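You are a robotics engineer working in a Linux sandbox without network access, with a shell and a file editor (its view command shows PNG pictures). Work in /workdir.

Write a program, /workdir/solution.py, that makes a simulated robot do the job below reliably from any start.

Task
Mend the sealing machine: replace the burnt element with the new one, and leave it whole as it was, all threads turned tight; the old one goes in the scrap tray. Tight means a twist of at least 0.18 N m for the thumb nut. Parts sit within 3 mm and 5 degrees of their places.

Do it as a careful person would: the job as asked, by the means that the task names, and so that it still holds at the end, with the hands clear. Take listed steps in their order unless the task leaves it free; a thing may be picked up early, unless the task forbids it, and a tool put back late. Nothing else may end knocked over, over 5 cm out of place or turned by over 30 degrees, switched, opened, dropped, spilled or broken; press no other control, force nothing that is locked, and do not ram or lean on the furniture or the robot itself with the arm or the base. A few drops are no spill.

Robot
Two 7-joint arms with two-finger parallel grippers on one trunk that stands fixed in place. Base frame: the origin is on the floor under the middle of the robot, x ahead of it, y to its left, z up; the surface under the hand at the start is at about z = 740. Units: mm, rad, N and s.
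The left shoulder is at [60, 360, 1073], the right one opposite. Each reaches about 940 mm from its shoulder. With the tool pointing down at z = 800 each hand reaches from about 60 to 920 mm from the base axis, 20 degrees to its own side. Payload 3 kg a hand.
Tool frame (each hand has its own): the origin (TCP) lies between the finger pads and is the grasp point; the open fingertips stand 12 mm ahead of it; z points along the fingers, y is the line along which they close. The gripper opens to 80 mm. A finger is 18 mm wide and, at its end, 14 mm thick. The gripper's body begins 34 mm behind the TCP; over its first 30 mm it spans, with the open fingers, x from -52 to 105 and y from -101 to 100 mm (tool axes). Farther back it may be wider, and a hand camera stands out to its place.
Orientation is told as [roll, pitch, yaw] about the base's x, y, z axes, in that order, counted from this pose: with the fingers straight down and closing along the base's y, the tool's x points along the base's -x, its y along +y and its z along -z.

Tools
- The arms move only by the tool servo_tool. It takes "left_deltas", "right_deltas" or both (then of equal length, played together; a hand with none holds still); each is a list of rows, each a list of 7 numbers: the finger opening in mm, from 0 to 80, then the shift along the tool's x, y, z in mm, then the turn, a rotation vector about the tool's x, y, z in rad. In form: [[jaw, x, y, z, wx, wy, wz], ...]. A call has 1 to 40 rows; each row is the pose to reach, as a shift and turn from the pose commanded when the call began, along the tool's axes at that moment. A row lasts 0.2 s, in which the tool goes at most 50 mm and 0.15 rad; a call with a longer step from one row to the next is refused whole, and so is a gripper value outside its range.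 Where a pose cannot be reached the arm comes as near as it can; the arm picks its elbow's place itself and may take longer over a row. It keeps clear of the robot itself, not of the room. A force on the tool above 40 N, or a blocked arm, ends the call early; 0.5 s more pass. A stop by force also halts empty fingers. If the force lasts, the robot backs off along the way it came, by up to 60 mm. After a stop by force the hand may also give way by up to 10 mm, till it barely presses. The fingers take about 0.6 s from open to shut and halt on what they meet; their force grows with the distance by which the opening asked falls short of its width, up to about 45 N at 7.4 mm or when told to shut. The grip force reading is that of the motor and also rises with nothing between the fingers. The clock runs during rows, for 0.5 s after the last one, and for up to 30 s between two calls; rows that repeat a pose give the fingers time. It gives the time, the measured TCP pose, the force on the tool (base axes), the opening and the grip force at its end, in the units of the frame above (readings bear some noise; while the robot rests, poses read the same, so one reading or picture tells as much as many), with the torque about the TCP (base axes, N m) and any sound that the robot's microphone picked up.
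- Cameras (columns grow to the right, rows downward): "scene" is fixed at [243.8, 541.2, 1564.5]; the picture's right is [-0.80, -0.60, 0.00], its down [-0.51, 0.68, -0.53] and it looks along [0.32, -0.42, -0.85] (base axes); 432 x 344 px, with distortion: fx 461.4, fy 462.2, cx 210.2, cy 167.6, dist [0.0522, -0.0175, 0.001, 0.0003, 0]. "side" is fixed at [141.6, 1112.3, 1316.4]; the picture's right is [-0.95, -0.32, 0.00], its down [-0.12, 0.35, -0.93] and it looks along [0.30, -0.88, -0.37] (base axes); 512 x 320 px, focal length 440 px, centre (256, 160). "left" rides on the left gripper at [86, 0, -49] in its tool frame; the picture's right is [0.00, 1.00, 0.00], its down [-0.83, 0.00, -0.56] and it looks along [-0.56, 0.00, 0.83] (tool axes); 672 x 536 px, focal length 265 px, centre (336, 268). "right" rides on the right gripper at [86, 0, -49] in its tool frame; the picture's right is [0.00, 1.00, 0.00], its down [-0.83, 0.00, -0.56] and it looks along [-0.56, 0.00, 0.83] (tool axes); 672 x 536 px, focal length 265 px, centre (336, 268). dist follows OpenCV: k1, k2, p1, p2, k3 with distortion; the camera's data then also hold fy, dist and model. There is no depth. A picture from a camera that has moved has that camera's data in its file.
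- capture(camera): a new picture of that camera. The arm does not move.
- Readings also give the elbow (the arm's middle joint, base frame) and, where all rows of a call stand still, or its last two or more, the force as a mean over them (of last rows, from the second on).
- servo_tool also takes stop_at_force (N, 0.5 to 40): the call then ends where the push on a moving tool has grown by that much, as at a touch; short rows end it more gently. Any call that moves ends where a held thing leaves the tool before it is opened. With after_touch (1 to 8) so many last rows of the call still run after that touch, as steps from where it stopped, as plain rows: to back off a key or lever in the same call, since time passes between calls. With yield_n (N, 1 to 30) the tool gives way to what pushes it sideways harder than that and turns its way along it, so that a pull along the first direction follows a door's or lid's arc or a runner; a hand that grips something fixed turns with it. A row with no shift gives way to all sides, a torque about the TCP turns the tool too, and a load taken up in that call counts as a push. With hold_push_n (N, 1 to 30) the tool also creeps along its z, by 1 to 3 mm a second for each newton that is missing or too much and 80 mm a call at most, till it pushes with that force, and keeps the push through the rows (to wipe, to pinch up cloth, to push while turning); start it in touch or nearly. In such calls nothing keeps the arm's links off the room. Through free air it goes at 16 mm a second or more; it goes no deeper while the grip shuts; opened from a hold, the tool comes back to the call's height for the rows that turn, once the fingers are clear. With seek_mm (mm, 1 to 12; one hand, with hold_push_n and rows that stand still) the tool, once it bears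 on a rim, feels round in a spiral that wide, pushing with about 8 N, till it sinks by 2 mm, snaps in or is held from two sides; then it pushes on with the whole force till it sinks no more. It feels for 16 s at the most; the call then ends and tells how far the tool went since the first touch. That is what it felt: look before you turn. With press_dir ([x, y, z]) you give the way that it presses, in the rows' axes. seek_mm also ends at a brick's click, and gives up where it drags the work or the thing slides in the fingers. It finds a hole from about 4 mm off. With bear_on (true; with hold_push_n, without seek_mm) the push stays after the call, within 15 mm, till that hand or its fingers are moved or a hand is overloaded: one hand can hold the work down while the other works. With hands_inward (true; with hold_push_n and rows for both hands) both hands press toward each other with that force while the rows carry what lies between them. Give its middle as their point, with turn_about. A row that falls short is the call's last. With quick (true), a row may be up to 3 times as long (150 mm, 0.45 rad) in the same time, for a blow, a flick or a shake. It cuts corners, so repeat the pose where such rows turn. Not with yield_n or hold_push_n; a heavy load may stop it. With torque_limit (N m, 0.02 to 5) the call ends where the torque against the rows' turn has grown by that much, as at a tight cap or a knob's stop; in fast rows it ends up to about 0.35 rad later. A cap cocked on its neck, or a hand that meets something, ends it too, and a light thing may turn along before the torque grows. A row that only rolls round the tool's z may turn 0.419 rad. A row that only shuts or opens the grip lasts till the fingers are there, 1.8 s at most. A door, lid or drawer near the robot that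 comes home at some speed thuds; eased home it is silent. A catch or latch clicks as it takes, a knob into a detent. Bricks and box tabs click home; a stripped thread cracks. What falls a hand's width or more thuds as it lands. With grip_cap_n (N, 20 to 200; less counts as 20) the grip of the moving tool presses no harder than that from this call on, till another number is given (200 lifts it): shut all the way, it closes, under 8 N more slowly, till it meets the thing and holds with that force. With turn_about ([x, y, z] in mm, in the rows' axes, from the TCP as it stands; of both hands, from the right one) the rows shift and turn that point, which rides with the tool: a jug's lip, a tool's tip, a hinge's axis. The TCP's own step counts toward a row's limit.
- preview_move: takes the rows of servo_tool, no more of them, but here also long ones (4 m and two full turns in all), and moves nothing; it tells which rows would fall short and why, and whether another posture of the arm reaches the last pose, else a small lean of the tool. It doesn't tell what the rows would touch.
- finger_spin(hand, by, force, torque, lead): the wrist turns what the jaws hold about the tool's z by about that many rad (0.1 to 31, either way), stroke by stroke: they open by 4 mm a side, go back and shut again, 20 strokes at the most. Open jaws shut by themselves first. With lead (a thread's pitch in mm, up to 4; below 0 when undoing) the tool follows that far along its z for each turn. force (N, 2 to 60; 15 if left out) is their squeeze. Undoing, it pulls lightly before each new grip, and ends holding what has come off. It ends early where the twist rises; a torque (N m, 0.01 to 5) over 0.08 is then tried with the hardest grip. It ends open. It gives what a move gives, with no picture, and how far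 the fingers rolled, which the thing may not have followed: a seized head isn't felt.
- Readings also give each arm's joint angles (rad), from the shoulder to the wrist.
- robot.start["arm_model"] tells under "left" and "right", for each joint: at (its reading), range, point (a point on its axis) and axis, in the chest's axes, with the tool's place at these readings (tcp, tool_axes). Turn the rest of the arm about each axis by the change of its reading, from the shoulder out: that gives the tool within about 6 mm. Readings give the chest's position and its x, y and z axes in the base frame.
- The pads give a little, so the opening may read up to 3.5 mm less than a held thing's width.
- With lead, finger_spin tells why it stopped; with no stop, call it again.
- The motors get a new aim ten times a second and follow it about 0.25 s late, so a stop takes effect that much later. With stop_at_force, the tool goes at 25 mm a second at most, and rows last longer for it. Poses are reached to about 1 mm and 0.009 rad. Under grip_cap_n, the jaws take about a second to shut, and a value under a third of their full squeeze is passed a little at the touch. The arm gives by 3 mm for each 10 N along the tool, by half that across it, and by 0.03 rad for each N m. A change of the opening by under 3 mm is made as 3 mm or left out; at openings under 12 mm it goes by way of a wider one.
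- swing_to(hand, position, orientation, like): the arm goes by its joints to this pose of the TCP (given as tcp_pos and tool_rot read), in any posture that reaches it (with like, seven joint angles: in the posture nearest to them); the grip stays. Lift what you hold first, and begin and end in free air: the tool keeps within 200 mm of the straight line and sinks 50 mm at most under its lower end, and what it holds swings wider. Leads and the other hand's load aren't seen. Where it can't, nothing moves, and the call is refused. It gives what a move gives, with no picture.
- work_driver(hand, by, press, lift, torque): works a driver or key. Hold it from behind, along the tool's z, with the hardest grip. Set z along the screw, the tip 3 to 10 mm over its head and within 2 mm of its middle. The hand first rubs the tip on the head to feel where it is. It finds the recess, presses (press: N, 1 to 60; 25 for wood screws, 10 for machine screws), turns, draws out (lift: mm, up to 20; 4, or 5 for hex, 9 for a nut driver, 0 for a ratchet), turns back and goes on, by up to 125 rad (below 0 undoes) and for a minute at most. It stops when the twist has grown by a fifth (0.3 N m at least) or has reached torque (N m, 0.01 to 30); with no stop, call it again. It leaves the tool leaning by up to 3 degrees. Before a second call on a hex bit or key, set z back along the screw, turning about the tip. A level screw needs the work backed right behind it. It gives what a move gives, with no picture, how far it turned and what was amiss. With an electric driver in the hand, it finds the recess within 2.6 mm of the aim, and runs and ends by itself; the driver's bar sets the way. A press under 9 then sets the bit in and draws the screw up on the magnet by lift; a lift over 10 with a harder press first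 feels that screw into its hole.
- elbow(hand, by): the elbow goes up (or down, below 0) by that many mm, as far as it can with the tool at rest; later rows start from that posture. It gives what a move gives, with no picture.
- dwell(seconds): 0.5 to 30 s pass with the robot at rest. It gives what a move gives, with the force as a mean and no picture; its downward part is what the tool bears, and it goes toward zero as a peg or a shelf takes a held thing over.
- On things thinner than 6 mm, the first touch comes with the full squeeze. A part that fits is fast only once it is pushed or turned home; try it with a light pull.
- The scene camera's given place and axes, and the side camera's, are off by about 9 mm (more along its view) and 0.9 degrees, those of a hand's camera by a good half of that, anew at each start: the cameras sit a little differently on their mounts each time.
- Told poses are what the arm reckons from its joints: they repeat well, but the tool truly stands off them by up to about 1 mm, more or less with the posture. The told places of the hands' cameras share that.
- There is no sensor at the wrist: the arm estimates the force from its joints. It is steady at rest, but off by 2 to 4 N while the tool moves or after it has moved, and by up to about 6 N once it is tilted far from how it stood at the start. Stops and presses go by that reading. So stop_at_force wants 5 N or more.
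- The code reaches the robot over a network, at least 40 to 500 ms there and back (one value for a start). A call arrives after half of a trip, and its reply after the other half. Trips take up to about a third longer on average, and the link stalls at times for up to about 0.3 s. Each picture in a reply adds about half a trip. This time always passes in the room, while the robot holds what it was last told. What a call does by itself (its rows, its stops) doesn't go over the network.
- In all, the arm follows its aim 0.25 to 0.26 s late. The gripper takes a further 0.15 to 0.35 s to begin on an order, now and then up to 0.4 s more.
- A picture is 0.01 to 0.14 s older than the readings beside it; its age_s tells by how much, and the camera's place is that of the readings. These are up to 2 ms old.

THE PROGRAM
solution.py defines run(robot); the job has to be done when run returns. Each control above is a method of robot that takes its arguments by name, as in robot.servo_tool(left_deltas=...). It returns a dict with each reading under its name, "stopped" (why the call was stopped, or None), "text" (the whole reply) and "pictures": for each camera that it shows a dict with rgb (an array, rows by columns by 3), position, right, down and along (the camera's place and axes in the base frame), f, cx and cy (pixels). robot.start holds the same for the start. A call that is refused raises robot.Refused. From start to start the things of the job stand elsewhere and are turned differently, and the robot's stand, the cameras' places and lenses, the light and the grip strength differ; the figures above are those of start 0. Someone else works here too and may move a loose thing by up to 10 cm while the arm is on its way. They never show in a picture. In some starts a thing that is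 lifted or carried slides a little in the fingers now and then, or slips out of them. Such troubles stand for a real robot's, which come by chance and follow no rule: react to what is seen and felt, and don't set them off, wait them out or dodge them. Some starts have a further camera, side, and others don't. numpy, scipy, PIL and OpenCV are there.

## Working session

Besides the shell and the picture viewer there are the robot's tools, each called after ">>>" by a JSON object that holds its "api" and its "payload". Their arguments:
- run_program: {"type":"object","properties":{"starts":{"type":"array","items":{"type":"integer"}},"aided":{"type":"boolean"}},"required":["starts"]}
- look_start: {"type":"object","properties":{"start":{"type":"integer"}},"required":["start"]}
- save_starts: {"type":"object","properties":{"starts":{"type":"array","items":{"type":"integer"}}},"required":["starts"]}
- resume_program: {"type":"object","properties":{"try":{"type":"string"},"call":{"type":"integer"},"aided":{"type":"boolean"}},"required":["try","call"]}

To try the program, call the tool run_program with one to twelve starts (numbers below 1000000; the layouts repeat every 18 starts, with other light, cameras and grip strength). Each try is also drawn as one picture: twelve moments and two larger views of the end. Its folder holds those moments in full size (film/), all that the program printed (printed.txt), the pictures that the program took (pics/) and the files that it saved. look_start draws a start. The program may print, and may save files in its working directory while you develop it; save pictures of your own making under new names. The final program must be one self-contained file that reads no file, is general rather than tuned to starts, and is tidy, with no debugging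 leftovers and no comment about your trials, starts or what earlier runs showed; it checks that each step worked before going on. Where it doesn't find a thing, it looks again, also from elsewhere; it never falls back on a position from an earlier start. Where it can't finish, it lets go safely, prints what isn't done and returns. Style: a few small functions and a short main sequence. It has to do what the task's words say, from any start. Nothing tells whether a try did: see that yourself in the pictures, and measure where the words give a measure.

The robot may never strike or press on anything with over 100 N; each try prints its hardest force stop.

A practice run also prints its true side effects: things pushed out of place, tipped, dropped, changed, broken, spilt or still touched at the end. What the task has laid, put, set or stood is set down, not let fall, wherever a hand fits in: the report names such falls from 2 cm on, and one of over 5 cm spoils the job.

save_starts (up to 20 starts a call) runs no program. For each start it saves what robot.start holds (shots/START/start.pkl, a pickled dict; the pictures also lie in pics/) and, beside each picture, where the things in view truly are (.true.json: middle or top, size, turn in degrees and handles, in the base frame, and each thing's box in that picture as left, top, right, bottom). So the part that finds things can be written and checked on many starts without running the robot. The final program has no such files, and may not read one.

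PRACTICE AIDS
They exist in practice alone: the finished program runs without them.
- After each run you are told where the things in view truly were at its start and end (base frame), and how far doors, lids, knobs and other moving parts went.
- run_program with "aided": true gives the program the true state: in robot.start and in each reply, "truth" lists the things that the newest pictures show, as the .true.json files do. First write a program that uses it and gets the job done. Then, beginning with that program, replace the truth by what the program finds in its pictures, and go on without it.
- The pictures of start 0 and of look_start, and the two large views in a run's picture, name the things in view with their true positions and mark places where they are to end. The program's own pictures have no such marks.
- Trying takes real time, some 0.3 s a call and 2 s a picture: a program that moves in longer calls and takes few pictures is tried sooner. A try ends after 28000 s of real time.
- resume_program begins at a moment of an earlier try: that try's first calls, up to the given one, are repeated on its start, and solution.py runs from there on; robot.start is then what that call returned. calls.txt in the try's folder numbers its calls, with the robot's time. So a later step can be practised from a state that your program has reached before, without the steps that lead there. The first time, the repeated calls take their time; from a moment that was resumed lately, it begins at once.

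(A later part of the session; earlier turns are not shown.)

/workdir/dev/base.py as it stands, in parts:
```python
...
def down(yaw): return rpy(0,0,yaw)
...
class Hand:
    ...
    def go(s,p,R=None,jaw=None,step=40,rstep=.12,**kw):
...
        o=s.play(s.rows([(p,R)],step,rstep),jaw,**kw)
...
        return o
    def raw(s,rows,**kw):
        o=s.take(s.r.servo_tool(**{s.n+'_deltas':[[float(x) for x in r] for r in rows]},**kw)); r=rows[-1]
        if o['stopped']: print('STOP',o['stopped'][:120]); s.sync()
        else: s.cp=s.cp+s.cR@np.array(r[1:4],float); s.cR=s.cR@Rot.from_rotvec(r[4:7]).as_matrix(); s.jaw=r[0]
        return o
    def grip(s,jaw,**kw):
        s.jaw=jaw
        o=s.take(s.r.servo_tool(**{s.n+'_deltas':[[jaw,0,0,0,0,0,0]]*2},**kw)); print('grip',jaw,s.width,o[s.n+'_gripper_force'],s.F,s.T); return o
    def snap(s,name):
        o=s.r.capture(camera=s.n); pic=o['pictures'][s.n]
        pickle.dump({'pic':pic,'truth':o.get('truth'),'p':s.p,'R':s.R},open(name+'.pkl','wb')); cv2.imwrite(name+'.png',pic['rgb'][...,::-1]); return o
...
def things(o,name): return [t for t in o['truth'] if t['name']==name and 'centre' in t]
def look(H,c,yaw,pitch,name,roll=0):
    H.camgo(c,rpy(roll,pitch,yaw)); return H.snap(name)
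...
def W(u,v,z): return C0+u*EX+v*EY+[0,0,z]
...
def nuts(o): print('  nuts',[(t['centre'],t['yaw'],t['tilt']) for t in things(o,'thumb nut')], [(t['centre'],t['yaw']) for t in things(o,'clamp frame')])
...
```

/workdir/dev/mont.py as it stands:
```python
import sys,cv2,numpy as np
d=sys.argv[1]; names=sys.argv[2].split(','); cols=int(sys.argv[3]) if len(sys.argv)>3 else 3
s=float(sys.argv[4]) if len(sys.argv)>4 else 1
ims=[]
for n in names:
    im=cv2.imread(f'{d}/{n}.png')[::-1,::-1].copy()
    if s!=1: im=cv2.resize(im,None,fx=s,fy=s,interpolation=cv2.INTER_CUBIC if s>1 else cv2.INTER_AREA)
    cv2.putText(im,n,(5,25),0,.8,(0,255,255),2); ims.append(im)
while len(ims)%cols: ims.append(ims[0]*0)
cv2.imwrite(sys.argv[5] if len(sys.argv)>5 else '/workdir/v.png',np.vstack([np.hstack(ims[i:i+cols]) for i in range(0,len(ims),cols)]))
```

View /workdir/v.png

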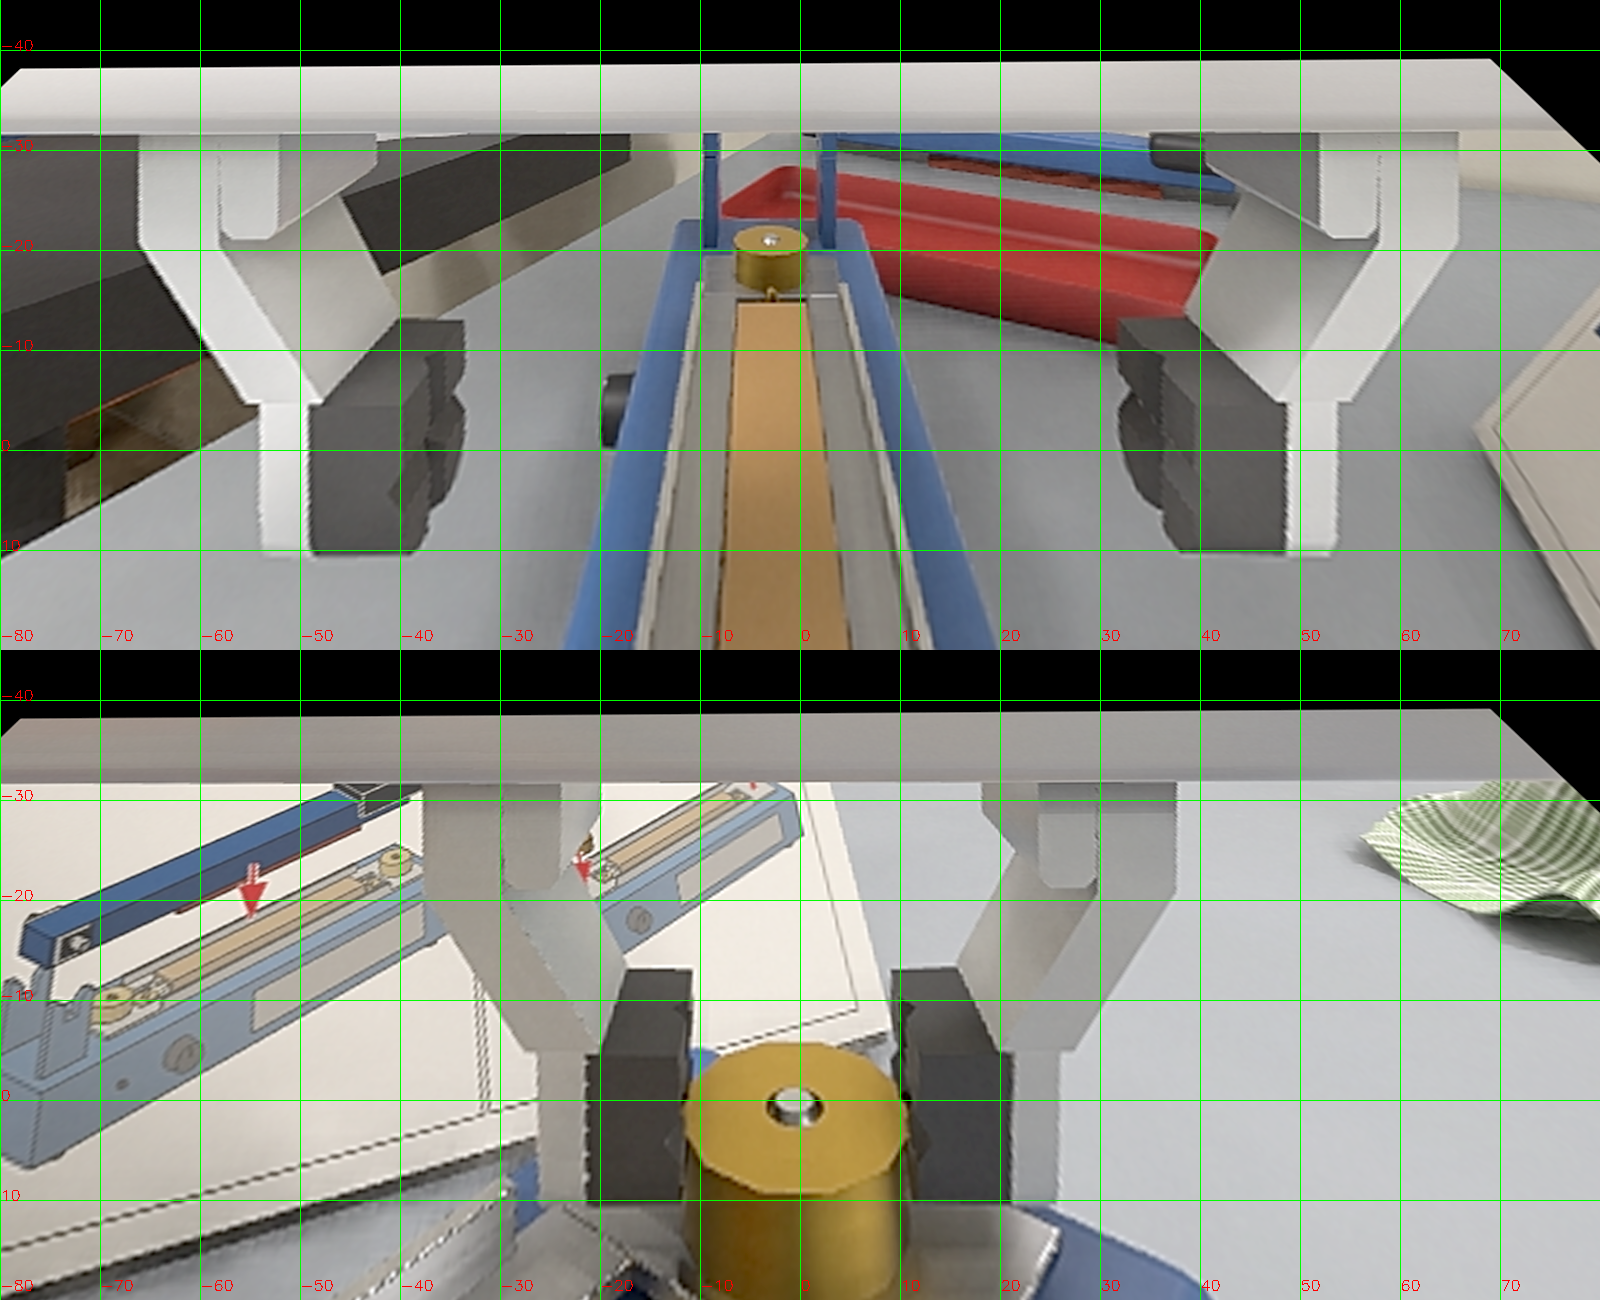

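```bash
cd /workdir; cat > dev/e4.py <<'EOF'
def run(robot):
    L=Hand(robot,'left'); R=Hand(robot,'right'); L.jaw=34
    c=W(-117,0,823.5)
    L.go(c+[0,0,70],down(a0+.8));L.go(c+[0,0,30],down(a0-.8)); L.go(c,step=10)
    z=0
    for k in range(28):
        S=np.pi; n=8
        rows=[[0,0,0,0,0,0,0]]+[[0,0,0,-S*i/n/6.283,0,0,-S*i/n] for i in range(1,n+1)]
        o=L.raw(rows); print(k,'t',o['time'],(L.p-L.cp).round(1),L.F,L.T,L.width,extra(o))
        z+=S/6.283
        if L.width<20: break
        if k%2==1:
            o=L.raw([[0,0,0,-3,0,0,0]]*3); print('   pull',(L.p-L.cp).round(1),L.F,L.T)
            o=L.snap(f'd{k}'); nuts(o)
            nz=max(t['centre'][2] for t in things(o,'thumb nut'))
            if nz>809+z+1.5: print('FREE'); break
            L.raw([[0,0,0,3,0,0,0]])
        o=L.raw([[34,0,0,0,0,0,0]]+[[34,0,0,0,0,0,S*i/n] for i in range(1,n+1)])
EOF
cat dev/base.py dev/e4.py > solution.py
```

```text
(no output)
```

>>> {"api": "resume_program", "payload": {"try": "003_start0", "call": 46, "aided": true}}

```text
start 0: the program ran to its end; ended at 156 s after 50 calls; force stops 0; side effects: mend nut0 is still touched; picture: runs/007_start0/film.png
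truly, at the start (base frame, mm): sealing machine middle [559.0, 18.0, 795.0], turned -116.0 degrees; new element middle [471.0, 330.0, 760.0], turned -15.0 degrees; tape cover middle [574.0, 33.0, 804.0], turned -116.0 degrees; clamp frame middle [574.0, 33.0, 805.0], turned -116.0 degrees; press arm middle [568.0, 22.0, 834.0], turned -116.0 degrees; thumb nut middle [626.0, 138.0, 809.0], turned -116.0 degrees; thumb nut middle [522.0, -71.0, 809.0], turned -116.0 degrees; burnt element middle [574.0, 33.0, 802.0], turned -116.0 degrees; scrap tray top [545.0, -248.0, 744.0], turned 90.0 degrees; spares rest middle [471.0, 330.0, 748.0], turned -105.0 degrees; scrap tray middle [545.0, -248.0, 752.0], turned -90.0 degrees; leaflet middle [834.0, 22.0, 873.0], turned -89.0 degrees
truly, at the end (base frame, mm): sealing machine middle [560.0, 18.0, 795.0], turned -117.0 degrees; new element middle [471.0, 330.0, 760.0], turned -15.0 degrees; tape cover middle [574.0, 33.0, 804.0], turned -117.0 degrees; clamp frame middle [573.0, 33.0, 806.0], turned -116.0 degrees; press arm middle [552.0, -420.0, 763.0], turned 180.0 degrees; thumb nut middle [626.0, 137.0, 818.0], turned -116.0 degrees; thumb nut middle [521.0, -72.0, 809.0], turned -117.0 degrees; burnt element middle [574.0, 33.0, 802.0], turned -117.0 degrees; scrap tray top [545.0, -248.0, 744.0], turned 90.0 degrees; leaflet middle [834.0, 22.0, 873.0], turned -89.0 degrees; spares rest middle [471.0, 330.0, 748.0], turned -105.0 degrees; scrap tray middle [545.0, -248.0, 752.0], turned -90.0 degrees
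12] w 33.6 t 59.2
left go [625.8 138.2 853.5] err [ 0.8 -0.4  0.1] [-0.001 -0.003 -0.001] F [-1.   0.2  2.1] T [ 0.04 -0.11 -0.23] w 33.6 t 63.3
left go [625.8 138.2 823.5] err [ 0.8 -0.9  0.3] [-0.001 -0.003 -0.001] F [-0.6  1.5  2.1] T [ 0.07 -0.2   0.01] w 33.6 t 64.5
0 t 67.2 [-0.   0.   0.2] [-3.3  3.9  5.3] [ 0.04 -0.1   0.01] 24.2 []
1 t 73.7 [ 0.5 -0.1  0.3] [-3.5  5.3  5.2] [-0.11 -0.13 -0.11] 24.2 []
   pull [ 0.5 -0.1 -2.7] [-1.9  4.9 -1.6] [-0.13 -0.13 -0.11]
  nuts [([627.0, 138.0, 810.0], -117.0, 0), ([522.0, -71.0, 809.0], -117.0, 0)] [([574.0, 33.0, 805.0], -116.0)]
2 t 81.7 [ 0.4 -0.3  0.2] [-2.3  3.   2. ] [ 0.09 -0.22 -0.09] 24.2 []
3 t 87.2 [ 0.8 -0.2  0.5] [1.4 2.9 2.9] [-0.07 -0.19 -0.2 ] 24.2 []
   pull [ 0.8 -0.2 -2.5] [ 4.4  1.7 -3.6] [-0.11 -0.24 -0.2 ]
  nuts [([627.0, 138.0, 811.0], -117.0, 0), ([522.0, -72.0, 809.0], -117.0, 0)] [([574.0, 33.0, 806.0], -116.0)]
4 t 94.6 [ 0.8 -0.1  0.4] [-0.7  2.6  2.3] [-0.1  -0.22 -0.06] 24.2 []
5 t 100.0 [ 1.4 -0.3 -0. ] [ 2.2  1.7 -0.1] [ 0.07 -0.3  -0.11] 24.2 []
   pull [ 1.1 -0.2 -3. ] [ 3.2  1.5 -6.8] [-0.03 -0.32 -0.12]
  nuts [([627.0, 138.0, 812.0], -116.0, 0), ([522.0, -72.0, 809.0], -117.0, 0)] [([574.0, 33.0, 806.0], -116.0)]
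6 t 107.5 [ 0.7 -0.4  0.5] [-0.3  1.9  3.8] [-0.07 -0.08 -0.13] 24.2 []
7 t 113.0 [ 1.1 -0.4  0.4] [0.6 2.6 3.8] [ 0.09 -0.28 -0.18] 24.2 []
   pull [ 1.1 -0.4 -2.6] [ 4.1  1.3 -3.5] [ 0.05 -0.34 -0.13]
  nuts [([627.0, 137.0, 813.0], -116.0, 0), ([522.0, -72.0, 809.0], -117.0, 0)] [([574.0, 33.0, 806.0], -116.0)]
8 t 120.4 [ 0.4 -0.2  0.1] [-4.7  2.4  2.2] [ 0.18 -0.4  -0.32] 24.2 []
9 t 126.3 [ 1.5  0.3 -0.3] [ 1.1  3.6 -0.7] [-0.12 -0.37 -0.35] 24.2 []
   pull [ 0.9  0.6 -3.1] [ 1.8  3.  -5.9] [-0.07 -0.32 -0.27]
  nuts [([626.0, 138.0, 814.0], -116.0, 0), ([521.0, -72.0, 809.0], -116.0, 0)] [([573.0, 33.0, 806.0], -116.0)]
10 t 133.7 [ 0.3 -0.2  0.3] [-2.4  5.9  1.1] [-0.07 -0.28 -0.19] 24.2 []
11 t 140.4 [-0.2 -0.6 -0.5] [-4.8  3.   1.8] [ 0.02 -0.23 -0.21] 24.2 []
   pull [-0.2 -0.6 -3.5] [-3.5  3.6 -6.3] [-0.05 -0.25 -0.19]
  nuts [([626.0, 138.0, 815.0], -116.0, 0), ([521.0, -72.0, 809.0], -117.0, 0)] [([573.0, 33.0, 806.0], -116.0)]
12 t 148.8 [ 0.5 -0.1 -0.3] [0.7 0.3 2.4] [ 0.11 -0.08 -0.19] 24.2 []
13 t 154.4 [ 0.2 -0.5 -0.7] [-1.1  1.9  1.6] [-0.18 -0.18 -0.16] 24.2 []
   pull [ 0.4 -0.5 -0.8] [-1.3 -0.6  1.1] [ 0.01 -0.21 -0.18]
  nuts [([626.0, 137.0, 818.0], -116.0, 1), ([521.0, -72.0, 809.0], -117.0, 0)] [([573.0, 33.0, 806.0], -116.0)]
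FREE
```

```bash
cd /workdir; head -24 runs/007_start0/printed.txt
```

```text
left go [625.8 138.2 893.5] err [ 0.5 -0.7 -0.6] [-0.009 -0.001 -0.004] F [0.1 0.2 2.1] T [ 0.01 -0.04 -0.12] w 33.6 t 59.2
left go [625.8 138.2 853.5] err [ 0.8 -0.4  0.1] [-0.001 -0.003 -0.001] F [-1.   0.2  2.1] T [ 0.04 -0.11 -0.23] w 33.6 t 63.3
left go [625.8 138.2 823.5] err [ 0.8 -0.9  0.3] [-0.001 -0.003 -0.001] F [-0.6  1.5  2.1] T [ 0.07 -0.2   0.01] w 33.6 t 64.5
0 t 67.2 [-0.   0.   0.2] [-3.3  3.9  5.3] [ 0.04 -0.1   0.01] 24.2 []
1 t 73.7 [ 0.5 -0.1  0.3] [-3.5  5.3  5.2] [-0.11 -0.13 -0.11] 24.2 []
   pull [ 0.5 -0.1 -2.7] [-1.9  4.9 -1.6] [-0.13 -0.13 -0.11]
  nuts [([627.0, 138.0, 810.0], -117.0, 0), ([522.0, -71.0, 809.0], -117.0, 0)] [([574.0, 33.0, 805.0], -116.0)]
2 t 81.7 [ 0.4 -0.3  0.2] [-2.3  3.   2. ] [ 0.09 -0.22 -0.09] 24.2 []
3 t 87.2 [ 0.8 -0.2  0.5] [1.4 2.9 2.9] [-0.07 -0.19 -0.2 ] 24.2 []
   pull [ 0.8 -0.2 -2.5] [ 4.4  1.7 -3.6] [-0.11 -0.24 -0.2 ]
  nuts [([627.0, 138.0, 811.0], -117.0, 0), ([522.0, -72.0, 809.0], -117.0, 0)] [([574.0, 33.0, 806.0], -116.0)]
4 t 94.6 [ 0.8 -0.1  0.4] [-0.7  2.6  2.3] [-0.1  -0.22 -0.06] 24.2 []
5 t 100.0 [ 1.4 -0.3 -0. ] [ 2.2  1.7 -0.1] [ 0.07 -0.3  -0.11] 24.2 []
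   pull [ 1.1 -0.2 -3. ] [ 3.2  1.5 -6.8] [-0.03 -0.32 -0.12]
  nuts [([627.0, 138.0, 812.0], -116.0, 0), ([522.0, -72.0, 809.0], -117.0, 0)] [([574.0, 33.0, 806.0], -116.0)]
6 t 107.5 [ 0.7 -0.4  0.5] [-0.3  1.9  3.8] [-0.07 -0.08 -0.13] 24.2 []
7 t 113.0 [ 1.1 -0.4  0.4] [0.6 2.6 3.8] [ 0.09 -0.28 -0.18] 24.2 []
   pull [ 1.1 -0.4 -2.6] [ 4.1  1.3 -3.5] [ 0.05 -0.34 -0.13]
  nuts [([627.0, 137.0, 813.0], -116.0, 0), ([522.0, -72.0, 809.0], -117.0, 0)] [([574.0, 33.0, 806.0], -116.0)]
8 t 120.4 [ 0.4 -0.2  0.1] [-4.7  2.4  2.2] [ 0.18 -0.4  -0.32] 24.2 []
9 t 126.3 [ 1.5  0.3 -0.3] [ 1.1  3.6 -0.7] [-0.12 -0.37 -0.35] 24.2 []
   pull [ 0.9  0.6 -3.1] [ 1.8  3.  -5.9] [-0.07 -0.32 -0.27]
  nuts [([626.0, 138.0, 814.0], -116.0, 0), ([521.0, -72.0, 809.0], -116.0, 0)] [([573.0, 33.0, 806.0], -116.0)]
10 t 133.7 [ 0.3 -0.2  0.3] [-2.4  5.9  1.1] [-0.07 -0.28 -0.19] 24.2 []
```

```bash
cd /workdir; ls . dev runs; tail -3 runs/007_start0/calls.txt; cat dev/base.py; python3 dev/mont.py runs/007_start0 d9,d11,d13 3 1
```

```text
.:
dev
m_scene.png
pics
runs
shots
solution.py
start0
v.png
v2.png

dev:
P1.pkl
P2.pkl
base.py
e1.py
e2.py
e3.py
e4.py
fit1.py
fit2.py
meas.py
mont.py
util.py

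runs:
002_start0
003_start0
004_start0
005_start0
006_start0
007_start0
94 154.4 s servo_tool
95 155.5 s servo_tool
96 155.6 s capture
import numpy as np, cv2, json, pickle
from scipy.spatial.transform import Rotation as Rot
R0=np.diag([-1.,1,-1])
def rpy(r,p,y): return Rot.from_euler('xyz',[r,p,y]).as_matrix()@R0
def down(yaw): return rpy(0,0,yaw)
CAMP=np.array([86.,0,-49])
class Hand:
    def __init__(s,robot,name):
        s.r=robot; s.n=name; s.take(robot.start); s.jaw=80 if s.width>78 else s.width; s.sync()
    def sync(s): s.cp,s.cR=s.p.copy(),s.R.copy()
    def take(s,o):
        s.o=o; s.p=np.array(o[s.n+'_tcp_pos']); s.R=rpy(*o[s.n+'_tool_rot']); s.width=o[s.n+'_width']; s.F=np.array(o[s.n+'_force']); s.T=np.array(o[s.n+'_wrist_torque']); s.q=o[s.n+'_joint angles']; return o
    def rows(s,poses,step=40,rstep=.12):
        out=[]; p0,Rp=s.cp,s.cR
        for p,R in poses:
            w=Rot.from_matrix(Rp.T@R).as_rotvec()
            n=max(1,int(np.ceil(max(np.linalg.norm(p-p0)/step,np.linalg.norm(w)/rstep))))
            for i in range(1,n+1):
                pi=p0+(p-p0)*i/n; Ri=Rp@Rot.from_rotvec(w*i/n).as_matrix()
                out.append((pi,Ri))
            p0,Rp=p,R
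        return out
    def play(s,path,jaw=None,**kw):
        if jaw is not None: s.jaw=jaw
        for k in range(0,len(path),40):
            rows=[[float(s.jaw),*map(float,s.cR.T@(p-s.cp)),*map(float,Rot.from_matrix(s.cR.T@R).as_rotvec())] for p,R in path[k:k+40]]
            o=s.take(s.r.servo_tool(**{s.n+'_deltas':rows},**kw))
            if o['stopped']: print('STOP',o['stopped'][:90]); s.sync(); break
            s.cp,s.cR=path[k:k+40][-1]
        return o
    def go(s,p,R=None,jaw=None,step=40,rstep=.12,**kw):
        R=s.cR if R is None else R; p=np.array(p,float)
        o=s.play(s.rows([(p,R)],step,rstep),jaw,**kw)
        print(s.n,'go',p.round(1),'err',(s.p-p).round(1),np.round(Rot.from_matrix(s.R@R.T).as_rotvec(),3),'F',s.F,'T',s.T,'w',s.width,'t',o['time'])
        return o
    def raw(s,rows,**kw):
        o=s.take(s.r.servo_tool(**{s.n+'_deltas':[[float(x) for x in r] for r in rows]},**kw)); r=rows[-1]
        if o['stopped']: print('STOP',o['stopped'][:120]); s.sync()
        else: s.cp=s.cp+s.cR@np.array(r[1:4],float); s.cR=s.cR@Rot.from_rotvec(r[4:7]).as_matrix(); s.jaw=r[0]
        return o
    def grip(s,jaw,**kw):
        s.jaw=jaw
        o=s.take(s.r.servo_tool(**{s.n+'_deltas':[[jaw,0,0,0,0,0,0]]*2},**kw)); print('grip',jaw,s.width,o[s.n+'_gripper_force'],s.F,s.T); return o
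    def snap(s,name):
        o=s.r.capture(camera=s.n); pic=o['pictures'][s.n]
        pickle.dump({'pic':pic,'truth':o.get('truth'),'p':s.p,'R':s.R},open(name+'.pkl','wb')); cv2.imwrite(name+'.png',pic['rgb'][...,::-1]); return o
    def camgo(s,c,R,**kw): return s.go(np.array(c)-R@CAMP,R,**kw)
def things(o,name): return [t for t in o['truth'] if t['name']==name and 'centre' in t]
def look(H,c,yaw,pitch,name,roll=0):
    H.camgo(c,rpy(roll,pitch,yaw)); return H.snap(name)
a0=np.radians(-116.3); EX=np.array([np.cos(a0),np.sin(a0),0]); EY=np.array([-EX[1],EX[0],0]); C0=np.array([574,33.3,0.])
def W(u,v,z): return C0+u*EX+v*EY+[0,0,z]
def dwell(H,t=1):
    o=H.take(H.r.dwell(seconds=t)); print('dwell',H.F,H.T,H.p); return o
def tr(o):
    for t in o['truth']:
        if 'size' in t and 'centre' in t and t['name'] not in('leaflet',): print('   ',t['name'],t['centre'],t['size'],t['yaw'],t['tilt'],t['foot_top_z'])

def nuts(o): print('  nuts',[(t['centre'],t['yaw'],t['tilt']) for t in things(o,'thumb nut')], [(t['centre'],t['yaw']) for t in things(o,'clamp frame')])
def extra(o): return [l for l in o['text'].split('\n') if not l.startswith(('left','right','chest','time'))]
```

View /workdir/v.png

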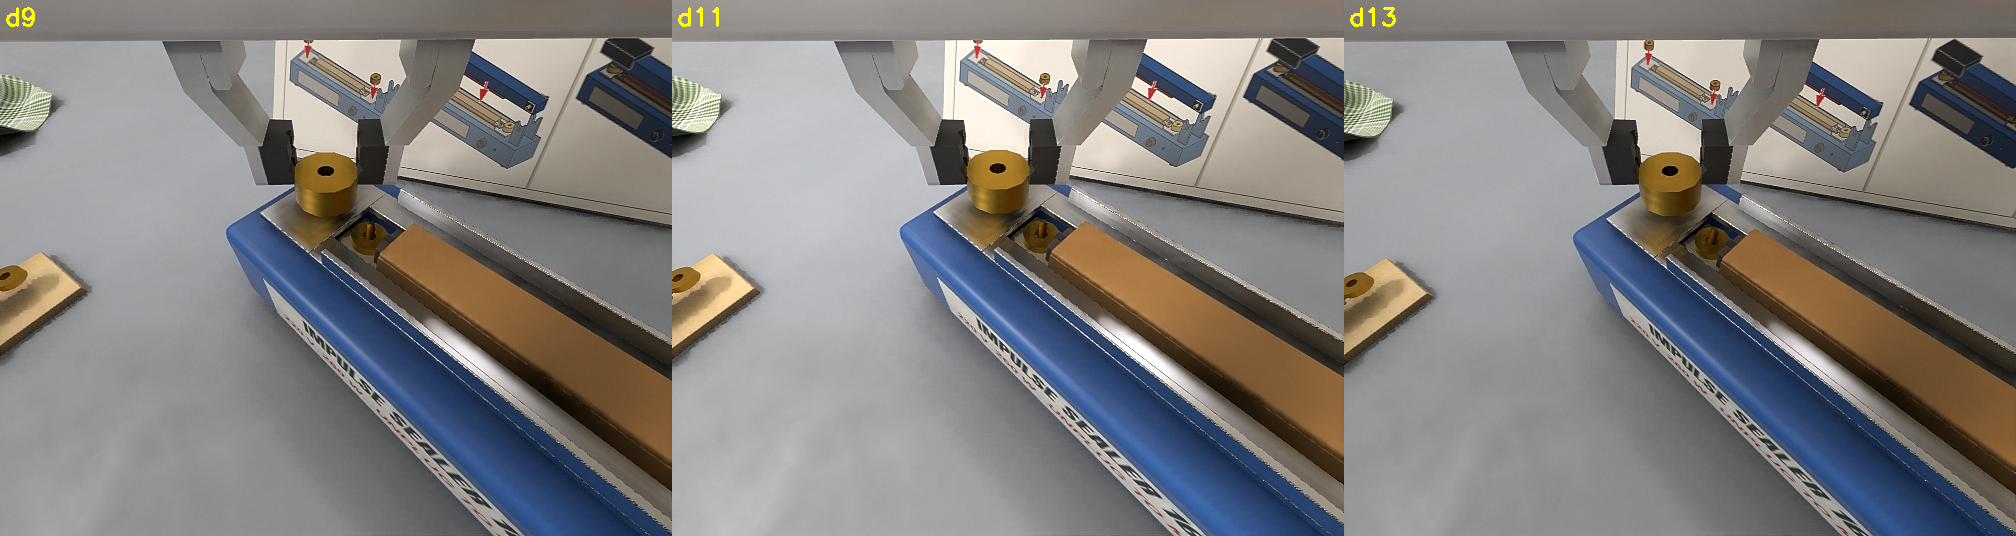

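```bash
cd /workdir; cat > dev/e5.py <<'EOF'
def setdown(H,p,R,open_):
    p=np.array(p,float); H.go(np.r_[H.cp[:2],900]); H.go(np.r_[p[:2],900],R); H.go(p+[0,0,12]); H.go(p-[0,0,4],step=3,stop_at_force=6); print('touch at',H.p,H.F); H.grip(open_); H.go(H.cp+[0,0,70])
def run(robot):
    L=Hand(robot,'left'); R=Hand(robot,'right'); L.jaw=0
    L.go(L.cp+[0,0,25],step=4); nuts(L.snap('e0'))
    setdown(L,[600,430,760],down(0),40); nuts(L.snap('e1'))
    look(L,[560,430,860],0,.2,'e2')
    L.go([560,400,950],down(0))
    yr=a0+np.pi; c=W(117,0,823.5)+[-.5,-.5,0]
    R.go(c+[0,0,130],down(yr-.6),jaw=34); R.go(c+[0,0,45]); R.snap('e3'); R.go(c,step=5,stop_at_force=8); R.snap('e4')
    S=1.2; d=S/6.283
    for k in range(14):
        rows=[]; N=4 if k<7 else 1
        for j in range(N):
            if k or j: rows+=[[34,0,0,-d*j,0,0,(-S if j else 0)+(S if k else 0)*(j>0)]]+[[34,0,0,-d*j,0,0,(-S if j else 0)+(S if k else 0)*(j>0)+S*i/3] for i in (1,2,3)]
            b=S if k else 0
            rows+=[[0,0,0,-d*j,0,0,b]]+[[0,0,0,-d*(j+i/3),0,0,b-S*i/3] for i in (1,2,3)]
        o=R.raw(rows); print(k,'t',o['time'],(R.p-R.cp).round(1),R.F,R.T,R.width,extra(o))
        if R.width<20 or o['stopped']: return
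        if k>=6:
            z=R.p[2]; R.raw([[0,0,0,-3,0,0,0]]*2); print('   pull rose',R.p[2]-z,R.F)
            if R.p[2]-z>1.6: break
            R.raw([[0,0,0,3,0,0,0]])
    nuts(R.snap('e5'))
    R.go(R.cp+[0,0,25],step=4); nuts(R.snap('e6'))
    setdown(R,[400,-140,760],down(0),40); nuts(R.snap('e7'))
    R.go([450,-350,1000])
EOF
cat dev/base.py dev/e5.py > solution.py
```

```text
(no output)
```

>>> {"api": "resume_program", "payload": {"try": "007_start0", "call": 96, "aided": true}}

```text
start 0: the program ran to its end; ended at 288 s after 48 calls; force stops 0; side effects: none; picture: runs/008_start0/film.png
truly, at the start (base frame, mm): sealing machine middle [559.0, 18.0, 795.0], turned -116.0 degrees; new element middle [471.0, 330.0, 760.0], turned -15.0 degrees; tape cover middle [574.0, 33.0, 804.0], turned -116.0 degrees; clamp frame middle [574.0, 33.0, 805.0], turned -116.0 degrees; press arm middle [568.0, 22.0, 834.0], turned -116.0 degrees; thumb nut middle [626.0, 138.0, 809.0], turned -116.0 degrees; thumb nut middle [522.0, -71.0, 809.0], turned -116.0 degrees; burnt element middle [574.0, 33.0, 802.0], turned -116.0 degrees; scrap tray top [545.0, -248.0, 744.0], turned 90.0 degrees; spares rest middle [471.0, 330.0, 748.0], turned -105.0 degrees; scrap tray middle [545.0, -248.0, 752.0], turned -90.0 degrees; leaflet middle [834.0, 22.0, 873.0], turned -89.0 degrees
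truly, at the end (base frame, mm): sealing machine middle [560.0, 17.0, 795.0], turned -116.0 degrees; new element middle [471.0, 330.0, 760.0], turned -15.0 degrees; tape cover middle [574.0, 32.0, 804.0], turned -116.0 degrees; clamp frame middle [574.0, 32.0, 805.0], turned -117.0 degrees; press arm middle [552.0, -420.0, 763.0], turned 180.0 degrees; thumb nut middle [598.0, 429.0, 746.0], turned -133.0 degrees; thumb nut middle [400.0, -140.0, 746.0], turned -169.0 degrees; burnt element middle [574.0, 32.0, 802.0], turned -116.0 degrees; scrap tray top [545.0, -248.0, 744.0], turned 90.0 degrees; spares rest middle [471.0, 330.0, 748.0], turned -105.0 degrees; scrap tray middle [545.0, -248.0, 752.0], turned -90.0 degrees; tea towel middle [674.0, 620.0, 763.0], its own corners [[736.0, 722.0, 774.0], [622.0, 703.0, 741.0], [667.0, 573.0, 798.0], [770.0, 556.0, 745.0]], 26% lying open
1 823.5] err [ 0.3 -0.3 -0.5] [ 0.    -0.001 -0.002] F [1.6 1.7 0.8] T [-0.17  0.31  0.11] w 34.0 t 176.3
0 t 185.8 [ 0.2 -0.2 -0.2] [ 0.4 -1.   0.7] [ 0.03 -0.01 -0.02] 24.6 []
1 t 196.8 [ 0.  -0.2 -0. ] [ 1.3 -0.4  1.4] [-0.06  0.13 -0.13] 24.6 []
2 t 208.3 [ 0.1 -0.2  0.2] [-0.4  0.9  2. ] [-0.09 -0.15 -0.21] 24.2 []
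3 t 219.3 [-0.1 -0.1  0.2] [0.2 0.5 0.3] [-0.13  0.19 -0.02] 24.2 []
4 t 230.5 [0.  0.1 0.6] [0.3 0.9 0.9] [-0.2   0.08 -0.25] 24.4 []
5 t 242.4 [-0.2 -0.   0.3] [-0.2  0.6  1.3] [-0.06 -0.14 -0.04] 24.6 []
6 t 253.2 [-0.2  0.4  0.7] [0.3 1.8 1.1] [-0.05  0.33 -0.26] 24.6 []
   pull rose 0.0 [ 3.   3.8 -6.1]
7 t 258.3 [-0.1  0.2  0.8] [0.1 0.7 0. ] [-0.11 -0.11  0.11] 24.2 []
   pull rose 0.0 [ 2.4  1.9 -7.1]
8 t 263.0 [0.  0.2 0.6] [ 0.6 -0.9  0.9] [ 0.05  0.2  -0.04] 24.4 []
   pull rose 0.0 [ 1.3  0.1 -4.9]
9 t 268.1 [-0.2  0.3 -0.1] [-2.2  1.5  0.4] [0.   0.04 0.01] 24.6 []
   pull rose 0.0 [ 0.   3.1 -6.4]
10 t 273.1 [ 0.2  0.1 -0. ] [-0.6  0.   0.8] [-0.13  0.02 -0.25] 24.4 []
   pull rose 2.8999999999999773 [ 0.   1.  -0.6]
  nuts [([598.0, 429.0, 746.0], -133.0, 0), ([522.0, -72.0, 818.0], -72.0, 0)] [([574.0, 32.0, 805.0], -117.0)]
right go [521.7 -72.1 857.6] err [ 0.1 -0.7  0.7] [-0.002 -0.    -0.005] F [-0.3  1.6 -0.3] T [-0.29 -0.18 -0.34] w 24.2 t 276.2
  nuts [([598.0, 429.0, 746.0], -133.0, 0), ([522.0, -73.0, 843.0], -72.0, 0)] [([574.0, 32.0, 805.0], -117.0)]
right go [521.7 -72.1 900. ] err [-0.5 -0.3  0.8] [-0.002 -0.    -0.005] F [ 0.9 -0.1 -1. ] T [0.   0.11 0.06] w 24.2 t 277.3
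right go [ 400. -140.  900.] err [ 0.  -0.2  0. ] [-0.002  0.004 -0.002] F [ 1.3  0.9 -0.3] T [-0.09  0.06 -0.14] w 24.2 t 280.8
right go [ 400. -140.  772.] err [-0.4 -0.2  0.1] [ 0.002 -0.     0.   ] F [ 0.8 -0.1  0.8] T [-0.1  -0.04  0.13] w 24.2 t 282.2
STOP stopped in row 6 (right hand): the force on the tool changed by as much as was asked; the 
right go [ 400. -140.  756.] err [-0.1  0.1  4.8] [ 0.002  0.002 -0.   ] F [ 0.2  0.8 -0.2] T [-0.15  0.03  0.02] w 24.2 t 283.9
touch at [ 399.9 -139.9  760.8] [ 0.2  0.8 -0.2]
grip 40 40.2 0.1 [ 0.5  1.  -0.4] [-0.15  0.04  0.02]
right go [ 399.9 -139.9  830.8] err [-0.2 -0.3  0.2] [ 0.    -0.002  0.   ] F [ 0.9  1.6 -1.4] T [-0.32  0.29 -0.29] w 40.2 t 286.3
  nuts [([598.0, 429.0, 746.0], -133.0, 0), ([400.0, -140.0, 746.0], -169.0, 0)] [([574.0, 32.0, 805.0], -117.0)]
right go [ 450. -350. 1000.] err [-1.2 -0.3  0.6] [ 0.003  0.    -0.   ] F [0.1 0.7 0. ] T [-0.09  0.21 -0.24] w 40.2 t 288.3
```

```bash
cd /workdir; head -24 runs/008_start0/printed.txt; tail -1 runs/008_start0/calls.txt
```

```text
left go [626.4 137.7 857.5] err [-0.5  0.1  0.1] [0. 0. 0.] F [-1.4  1.9 -0.1] T [-0.15 -0.2  -0.19] w 24.2 t 157.6
  nuts [([626.0, 137.0, 843.0], -116.0, 1), ([521.0, -72.0, 809.0], -117.0, 0)] [([573.0, 33.0, 806.0], -116.0)]
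left go [626.4 137.7 900. ] err [-0.7  0.   0. ] [0.001 0.001 0.   ] F [-2.3  2.9 -0.9] T [-0.07 -0.38 -0.14] w 24.2 t 158.7
left go [600. 430. 900.] err [-1.3 -0.6  0.4] [-0.002  0.003  0.007] F [0.6 0.8 0.7] T [-0.08 -0.01  0.04] w 24.2 t 160.9
left go [600. 430. 772.] err [-1.5 -0.5 -0.4] [0.002 0.002 0.008] F [-1.7  1.1  1. ] T [-0.07 -0.38 -0.15] w 24.2 t 162.3
STOP stopped in row 6 (left hand): the force on the tool changed by as much as was asked; the c
left go [600. 430. 756.] err [-1.9 -0.9  5.1] [0.002 0.003 0.008] F [-2.6  1.5  0.9] T [-0.17 -0.33 -0.06] w 24.2 t 164.0
touch at [598.1 429.1 761.1] [-2.6  1.5  0.9]
grip 40 40.0 0.0 [-2.6  1.5  0.9] [-0.18 -0.33 -0.04]
left go [598.1 429.1 831.1] err [0.3 0.4 0.1] [ 0.    -0.001  0.   ] F [-0.5  0.8  1.7] T [ 0.08 -0.09 -0.12] w 40.0 t 166.3
  nuts [([598.0, 429.0, 746.0], -133.0, 0), ([521.0, -72.0, 809.0], -117.0, 0)] [([573.0, 33.0, 806.0], -116.0)]
left go [634.6 430.  794.9] err [ 0.1  0.1 -0.5] [-0.009  0.003 -0.005] F [-1.1  0.7  2.6] T [-0.08 -0.19 -0.09] w 40.0 t 167.6
left go [560. 400. 950.] err [1.  0.6 0. ] [-0.005  0.    -0.005] F [-1.4  1.   1.6] T [-0.13 -0.21 -0.27] w 40.0 t 170.1
right go [521.7 -72.1 953.5] err [-0.3 -0.   0.2] [-0.002 -0.001  0.   ] F [ 0.4 -0.3 -0.4] T [-0.4   0.12 -0.04] w 34.0 t 172.7
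right go [521.7 -72.1 868.5] err [ 0.1  0.3 -0.7] [ 0.001 -0.002  0.   ] F [ 0.8  0.3 -0.5] T [-0.11  0.29  0.11] w 34.0 t 173.8
right go [521.7 -72.1 823.5] err [ 0.3 -0.3 -0.5] [ 0.    -0.001 -0.002] F [1.6 1.7 0.8] T [-0.17  0.31  0.11] w 34.0 t 176.3
0 t 185.8 [ 0.2 -0.2 -0.2] [ 0.4 -1.   0.7] [ 0.03 -0.01 -0.02] 24.6 []
1 t 196.8 [ 0.  -0.2 -0. ] [ 1.3 -0.4  1.4] [-0.06  0.13 -0.13] 24.6 []
2 t 208.3 [ 0.1 -0.2  0.2] [-0.4  0.9  2. ] [-0.09 -0.15 -0.21] 24.2 []
3 t 219.3 [-0.1 -0.1  0.2] [0.2 0.5 0.3] [-0.13  0.19 -0.02] 24.2 []
4 t 230.5 [0.  0.1 0.6] [0.3 0.9 0.9] [-0.2   0.08 -0.25] 24.4 []
5 t 242.4 [-0.2 -0.   0.3] [-0.2  0.6  1.3] [-0.06 -0.14 -0.04] 24.6 []
6 t 253.2 [-0.2  0.4  0.7] [0.3 1.8 1.1] [-0.05  0.33 -0.26] 24.6 []
   pull rose 0.0 [ 3.   3.8 -6.1]
144 288.3 s servo_tool
```

```bash
cd /workdir; cat > dev/e6.py <<'EOF'
def setdown(H,p,R,open_,name):
    p=np.array(p,float); H.go(np.r_[H.cp[:2],900]); H.go(np.r_[p[:2],900],R); H.go(p+[0,0,12]); H.snap(name); H.go(p-[0,0,4],step=3,stop_at_force=6); print('touch at',H.p,H.F); H.grip(open_); H.go(H.cp+[0,0,70])
def one(o,n): print('   ',n,[(t['centre'],t['yaw'],t['tilt'],t['foot_top_z']) for t in things(o,n)])
def run(robot):
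    L=Hand(robot,'left'); R=Hand(robot,'right'); D=np.array([0,-1.,0])
    Y=-np.pi/2
    L.go(W(-20,0,900)+D,down(a0),jaw=64); L.snap('f0')
    L.go(W(-20,0,814)+D,step=20,stop_at_force=8); L.grip(0); L.snap('f1')
    L.go(L.cp+[0,0,25],step=4); one(L.snap('f2'),'clamp frame')
    setdown(L,[420,580,754],down(Y),64,'f3'); one(L.snap('f4'),'clamp frame')
    look(L,[420,660,900],Y,.3,'f5'); look(L,[340,560,860],0,0,'f6')
    L.go([450,400,950],down(Y))
    L.go(W(0,0,900)+D,down(a0),jaw=36); L.snap('g0')
    look(L,W(-100,0,940),a0,.3,'g1'); look(L,W(0,-80,900),a0+np.pi/2,0,'g2')
    L.go(W(0,0,860)+D,down(a0))
    L.go(W(0,0,814)+D,step=20,stop_at_force=8); L.grip(0,grip_cap_n=20); L.snap('g3')
    L.go(L.cp+[0,0,25],step=4); one(L.snap('g4'),'tape cover')
    setdown(L,[500,560,756],down(Y),40,'g5'); one(L.snap('g6'),'tape cover')
    look(L,[500,690,830],Y,0,'g7'); look(L,[420,560,830],0,0,'g8')
    L.go([450,400,950],down(Y))
    L.go(W(0,0,900)+D,down(a0),jaw=80); L.snap('h0')
    look(L,W(-100,0,940),a0,.3,'h1'); look(L,W(-60,-80,900),a0+np.pi/2,0,'h2')
    L.go([450,400,950],down(0))
    R.go(W(0,0,900)+D,down(a0+np.pi),jaw=36); R.snap('h3')
    R.go(W(0,0,812.5)+D,step=20,stop_at_force=8); R.grip(0,grip_cap_n=20); R.snap('h4')
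    R.go(R.cp+[0,0,20],step=3); one(R.snap('h5'),'burnt element')
    setdown(R,[545,-248,758],down(0),30,'h6'); one(R.snap('h7'),'burnt element')
    R.go([450,-350,1000])
    L.go(W(0,0,900)+D,down(a0),jaw=80); L.snap('i0')
    look(L,W(-160,0,920),a0,0,'i1'); look(L,W(-100,0,940),a0,.3,'i2'); look(L,W(60,0,930),a0,.3,'i3')
    look(L,W(120,-80,920),a0+np.pi/2,0,'i4');look(L,W(0,-80,890),a0+np.pi/2,0,'i5'); look(L,W(-100,-80,880),a0+np.pi/2,0,'i6')
    L.go([500,300,950],down(0))
EOF
cat dev/base.py dev/e6.py > solution.py
```

```text
(no output)
```

>>> {"api": "resume_program", "payload": {"try": "008_start0", "call": 144, "aided": true}}

```text
start 0: the program ran to its end; ended at 409 s after 83 calls; force stops 1, the hardest at 40 N; side effects: none; picture: runs/009_start0/film.png
truly, at the start (base frame, mm): sealing machine middle [559.0, 18.0, 795.0], turned -116.0 degrees; new element middle [471.0, 330.0, 760.0], turned -15.0 degrees; tape cover middle [574.0, 33.0, 804.0], turned -116.0 degrees; clamp frame middle [574.0, 33.0, 805.0], turned -116.0 degrees; press arm middle [568.0, 22.0, 834.0], turned -116.0 degrees; thumb nut middle [626.0, 138.0, 809.0], turned -116.0 degrees; thumb nut middle [522.0, -71.0, 809.0], turned -116.0 degrees; burnt element middle [574.0, 33.0, 802.0], turned -116.0 degrees; scrap tray top [545.0, -248.0, 744.0], turned 90.0 degrees; spares rest middle [471.0, 330.0, 748.0], turned -105.0 degrees; scrap tray middle [545.0, -248.0, 752.0], turned -90.0 degrees; leaflet middle [834.0, 22.0, 873.0], turned -89.0 degrees
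truly, at the end (base frame, mm): sealing machine middle [567.0, 17.0, 795.0], turned -117.0 degrees; new element middle [471.0, 330.0, 760.0], turned -15.0 degrees; tape cover middle [496.0, 560.0, 746.0], turned -90.0 degrees; clamp frame middle [420.0, 561.0, 745.0], turned -90.0 degrees; press arm middle [552.0, -420.0, 763.0], turned 180.0 degrees; thumb nut middle [598.0, 429.0, 746.0], turned -133.0 degrees; thumb nut middle [400.0, -140.0, 746.0], turned -169.0 degrees; burnt element middle [546.0, -248.0, 748.0], turned -180.0 degrees; scrap tray top [545.0, -248.0, 744.0], turned 90.0 degrees; spares rest middle [471.0, 330.0, 748.0], turned -105.0 degrees; scrap tray middle [545.0, -248.0, 752.0], turned -90.0 degrees; tea towel middle [674.0, 620.0, 763.0], its own corners [[736.0, 722.0, 774.0], [622.0, 703.0, 741.0], [667.0, 573.0, 798.0], [770.0, 556.0, 745.0]], 26% lying open; leaflet middle [834.0, 22.0, 873.0], turned -89.0 degrees
.001 -0.003 -0.003] F [0.3 1.4 0.4] T [-0.33  0.04 -0.05] w 36.1 t 371.4
right go [574.   32.3 812.5] err [ 0.2 -0.2 -0.7] [-0.002 -0.004 -0.003] F [0.9 0.5 0.1] T [-0.25 -0.15 -0.1 ] w 36.1 t 376.3
grip 0 13.3 19.0 [0.8 0.5 0.2] [-0.25 -0.16 -0.09]
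right go [574.   32.3 832.5] err [ 0.8  0.  -0.7] [-0.002 -0.004 -0.003] F [ 0.1 -0.5 -1. ] T [-0.04 -0.04 -0.13] w 13.3 t 380.8
    burnt element [([575.0, 32.0, 822.0], -116.0, 0, [818.0, 827.0])]
right go [574.   32.3 900. ] err [-0.1  0.  -0.9] [-0.003 -0.002 -0.003] F [ 0.3  0.4 -0.5] T [-0.12 -0.04 -0.05] w 13.3 t 381.8
right go [ 545. -248.  900.] err [ 0.4  0.6 -0.2] [-0.002  0.005  0.   ] F [0.4 0.5 0.1] T [-0.14  0.16 -0.15] w 13.3 t 384.4
right go [ 545. -248.  770.] err [ 1.3 -0.1  0. ] [-0.005 -0.003  0.003] F [-0.3  2.7 -0.5] T [-0.35 -0.06  0.06] w 13.3 t 385.8
STOP stopped in row 6 (right hand): the force on the tool changed by as much as was asked; the 
right go [ 545. -248.  754.] err [0.7 0.1 3.7] [-0.005 -0.002  0.003] F [0.4 0.8 1.3] T [-0.13 -0.1  -0.12] w 13.3 t 387.7
touch at [ 545.7 -247.9  757.7] [0.4 0.8 1.3]
grip 30 30.4 0.1 [0.5 0.9 1.2] [-0.14 -0.06 -0.11]
right go [ 545.7 -247.9  827.7] err [ 0.1 -0.4 -0.3] [ 0.    -0.001 -0.001] F [ 1.1  0.6 -0.3] T [-0.03  0.21 -0.21] w 30.4 t 390.1
    burnt element [([546.0, -248.0, 748.0], -180.0, 0, [744.0, 753.0])]
right go [ 450. -350. 1000.] err [-0.7 -0.4 -0.3] [ 0.001 -0.003  0.   ] F [1.2 1.2 0. ] T [-0.27  0.   -0.09] w 30.4 t 391.9
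left go [574.   32.3 900. ] err [-1.9 -0.5 -0.1] [-0.003 -0.001 -0.005] F [-1.4  1.9  1.4] T [-0.2  -0.13 -0.19] w 80.0 t 395.9
left go [606.8  99.6 871. ] err [-2.  -1.2  0.7] [-0.006 -0.    -0.002] F [-1.2 -0.2  3.1] T [ 0.01 -0.19 -0.28] w 80.0 t 397.3
left go [588.3  62.3 867.8] err [-2.3 -1.9  1.2] [-0.001 -0.002 -0.006] F [-0.8  2.8  2.6] T [-0.49  0.05 -0.33] w 80.0 t 398.7
left go [517.4 -81.2 857.8] err [-2.8 -0.3  0. ] [ 0.001 -0.003 -0.003] F [-0.9  1.8  1.7] T [-0.08 -0.15 -0.29] w 80.0 t 400.4
left go [526.2 -76.9 871. ] err [-2.4  0.2  4.2] [-0.013  0.002 -0.011] F [-4.8  5.6 10.2] T [-0.47  0.03 -0.47] w 79.8 t 403.9
left go [579.4  30.6 841. ] err [-2.4 -1.1  0.8] [-0.006 -0.    -0.007] F [-2.   1.9  2.1] T [-0.09 -0.36 -0.06] w 80.0 t 405.3
left go [623.7 120.3 831. ] err [-1.8 -1.8  0.6] [-0.005  0.001 -0.007] F [-1.4  0.9  1.6] T [ 0.01 -0.25 -0.3 ] w 80.0 t 406.6
left go [500. 300. 950.] err [-0.7 -0.4  0.9] [ 0.003 -0.004 -0.003] F [-1.8  0.7  2.2] T [-0.22 -0.29 -0.27] w 80.0 t 409.5
```

```bash
cd /workdir; grep -v " go " runs/009_start0/printed.txt | cut -c1-170; tail -1 runs/009_start0/calls.txt;  python3 dev/mont.py runs/009_start0 f0,f2,f3,f4,f5,f6,g0,g4,g6,g7,g8,h0 4 .75; python3 dev/mont.py runs/009_start0 h2,h3,h5,h7,i0,i2,i4,i5,i6 3 1 v2.png
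```

```text
grip 0 47.6 45.1 [-1.3  1.5  2.6] [-0.13 -0.04 -0.13]
    clamp frame [([573.0, 33.0, 830.0], -116.0, 0, [825.0, 835.0])]
STOP stopped in row 6 (left hand): the force on the tool passed its limit at 40 N (the readings
touch at [419.3 581.3 754.7] [-1.2  1.9  2.1]
grip 64 64.4 0.0 [-1.7  2.1  2.3] [-0.18 -0.24 -0.23]
    clamp frame [([420.0, 561.0, 745.0], -90.0, 0, [740.0, 750.0])]
grip 0 20.7 17.0 [-0.7  3.4  1.6] [-0.34 -0.01 -0.19]
    tape cover [([574.0, 32.0, 829.0], -116.0, 0, [823.0, 836.0])]
STOP stopped in row 6 (left hand): the force on the tool changed by as much as was asked; the c
touch at [500.2 560.2 756.5] [-1.6  0.9  2.5]
grip 40 40.5 0.1 [-0.1  2.6  2.1] [-0.18  0.05 -0.13]
    tape cover [([496.0, 560.0, 746.0], -90.0, 0, [740.0, 753.0])]
grip 0 13.3 19.0 [0.8 0.5 0.2] [-0.25 -0.16 -0.09]
    burnt element [([575.0, 32.0, 822.0], -116.0, 0, [818.0, 827.0])]
STOP stopped in row 6 (right hand): the force on the tool changed by as much as was asked; the 
touch at [ 545.7 -247.9  757.7] [0.4 0.8 1.3]
grip 30 30.4 0.1 [0.5 0.9 1.2] [-0.14 -0.06 -0.11]
    burnt element [([546.0, -248.0, 748.0], -180.0, 0, [744.0, 753.0])]
227 409.5 s servo_tool
```

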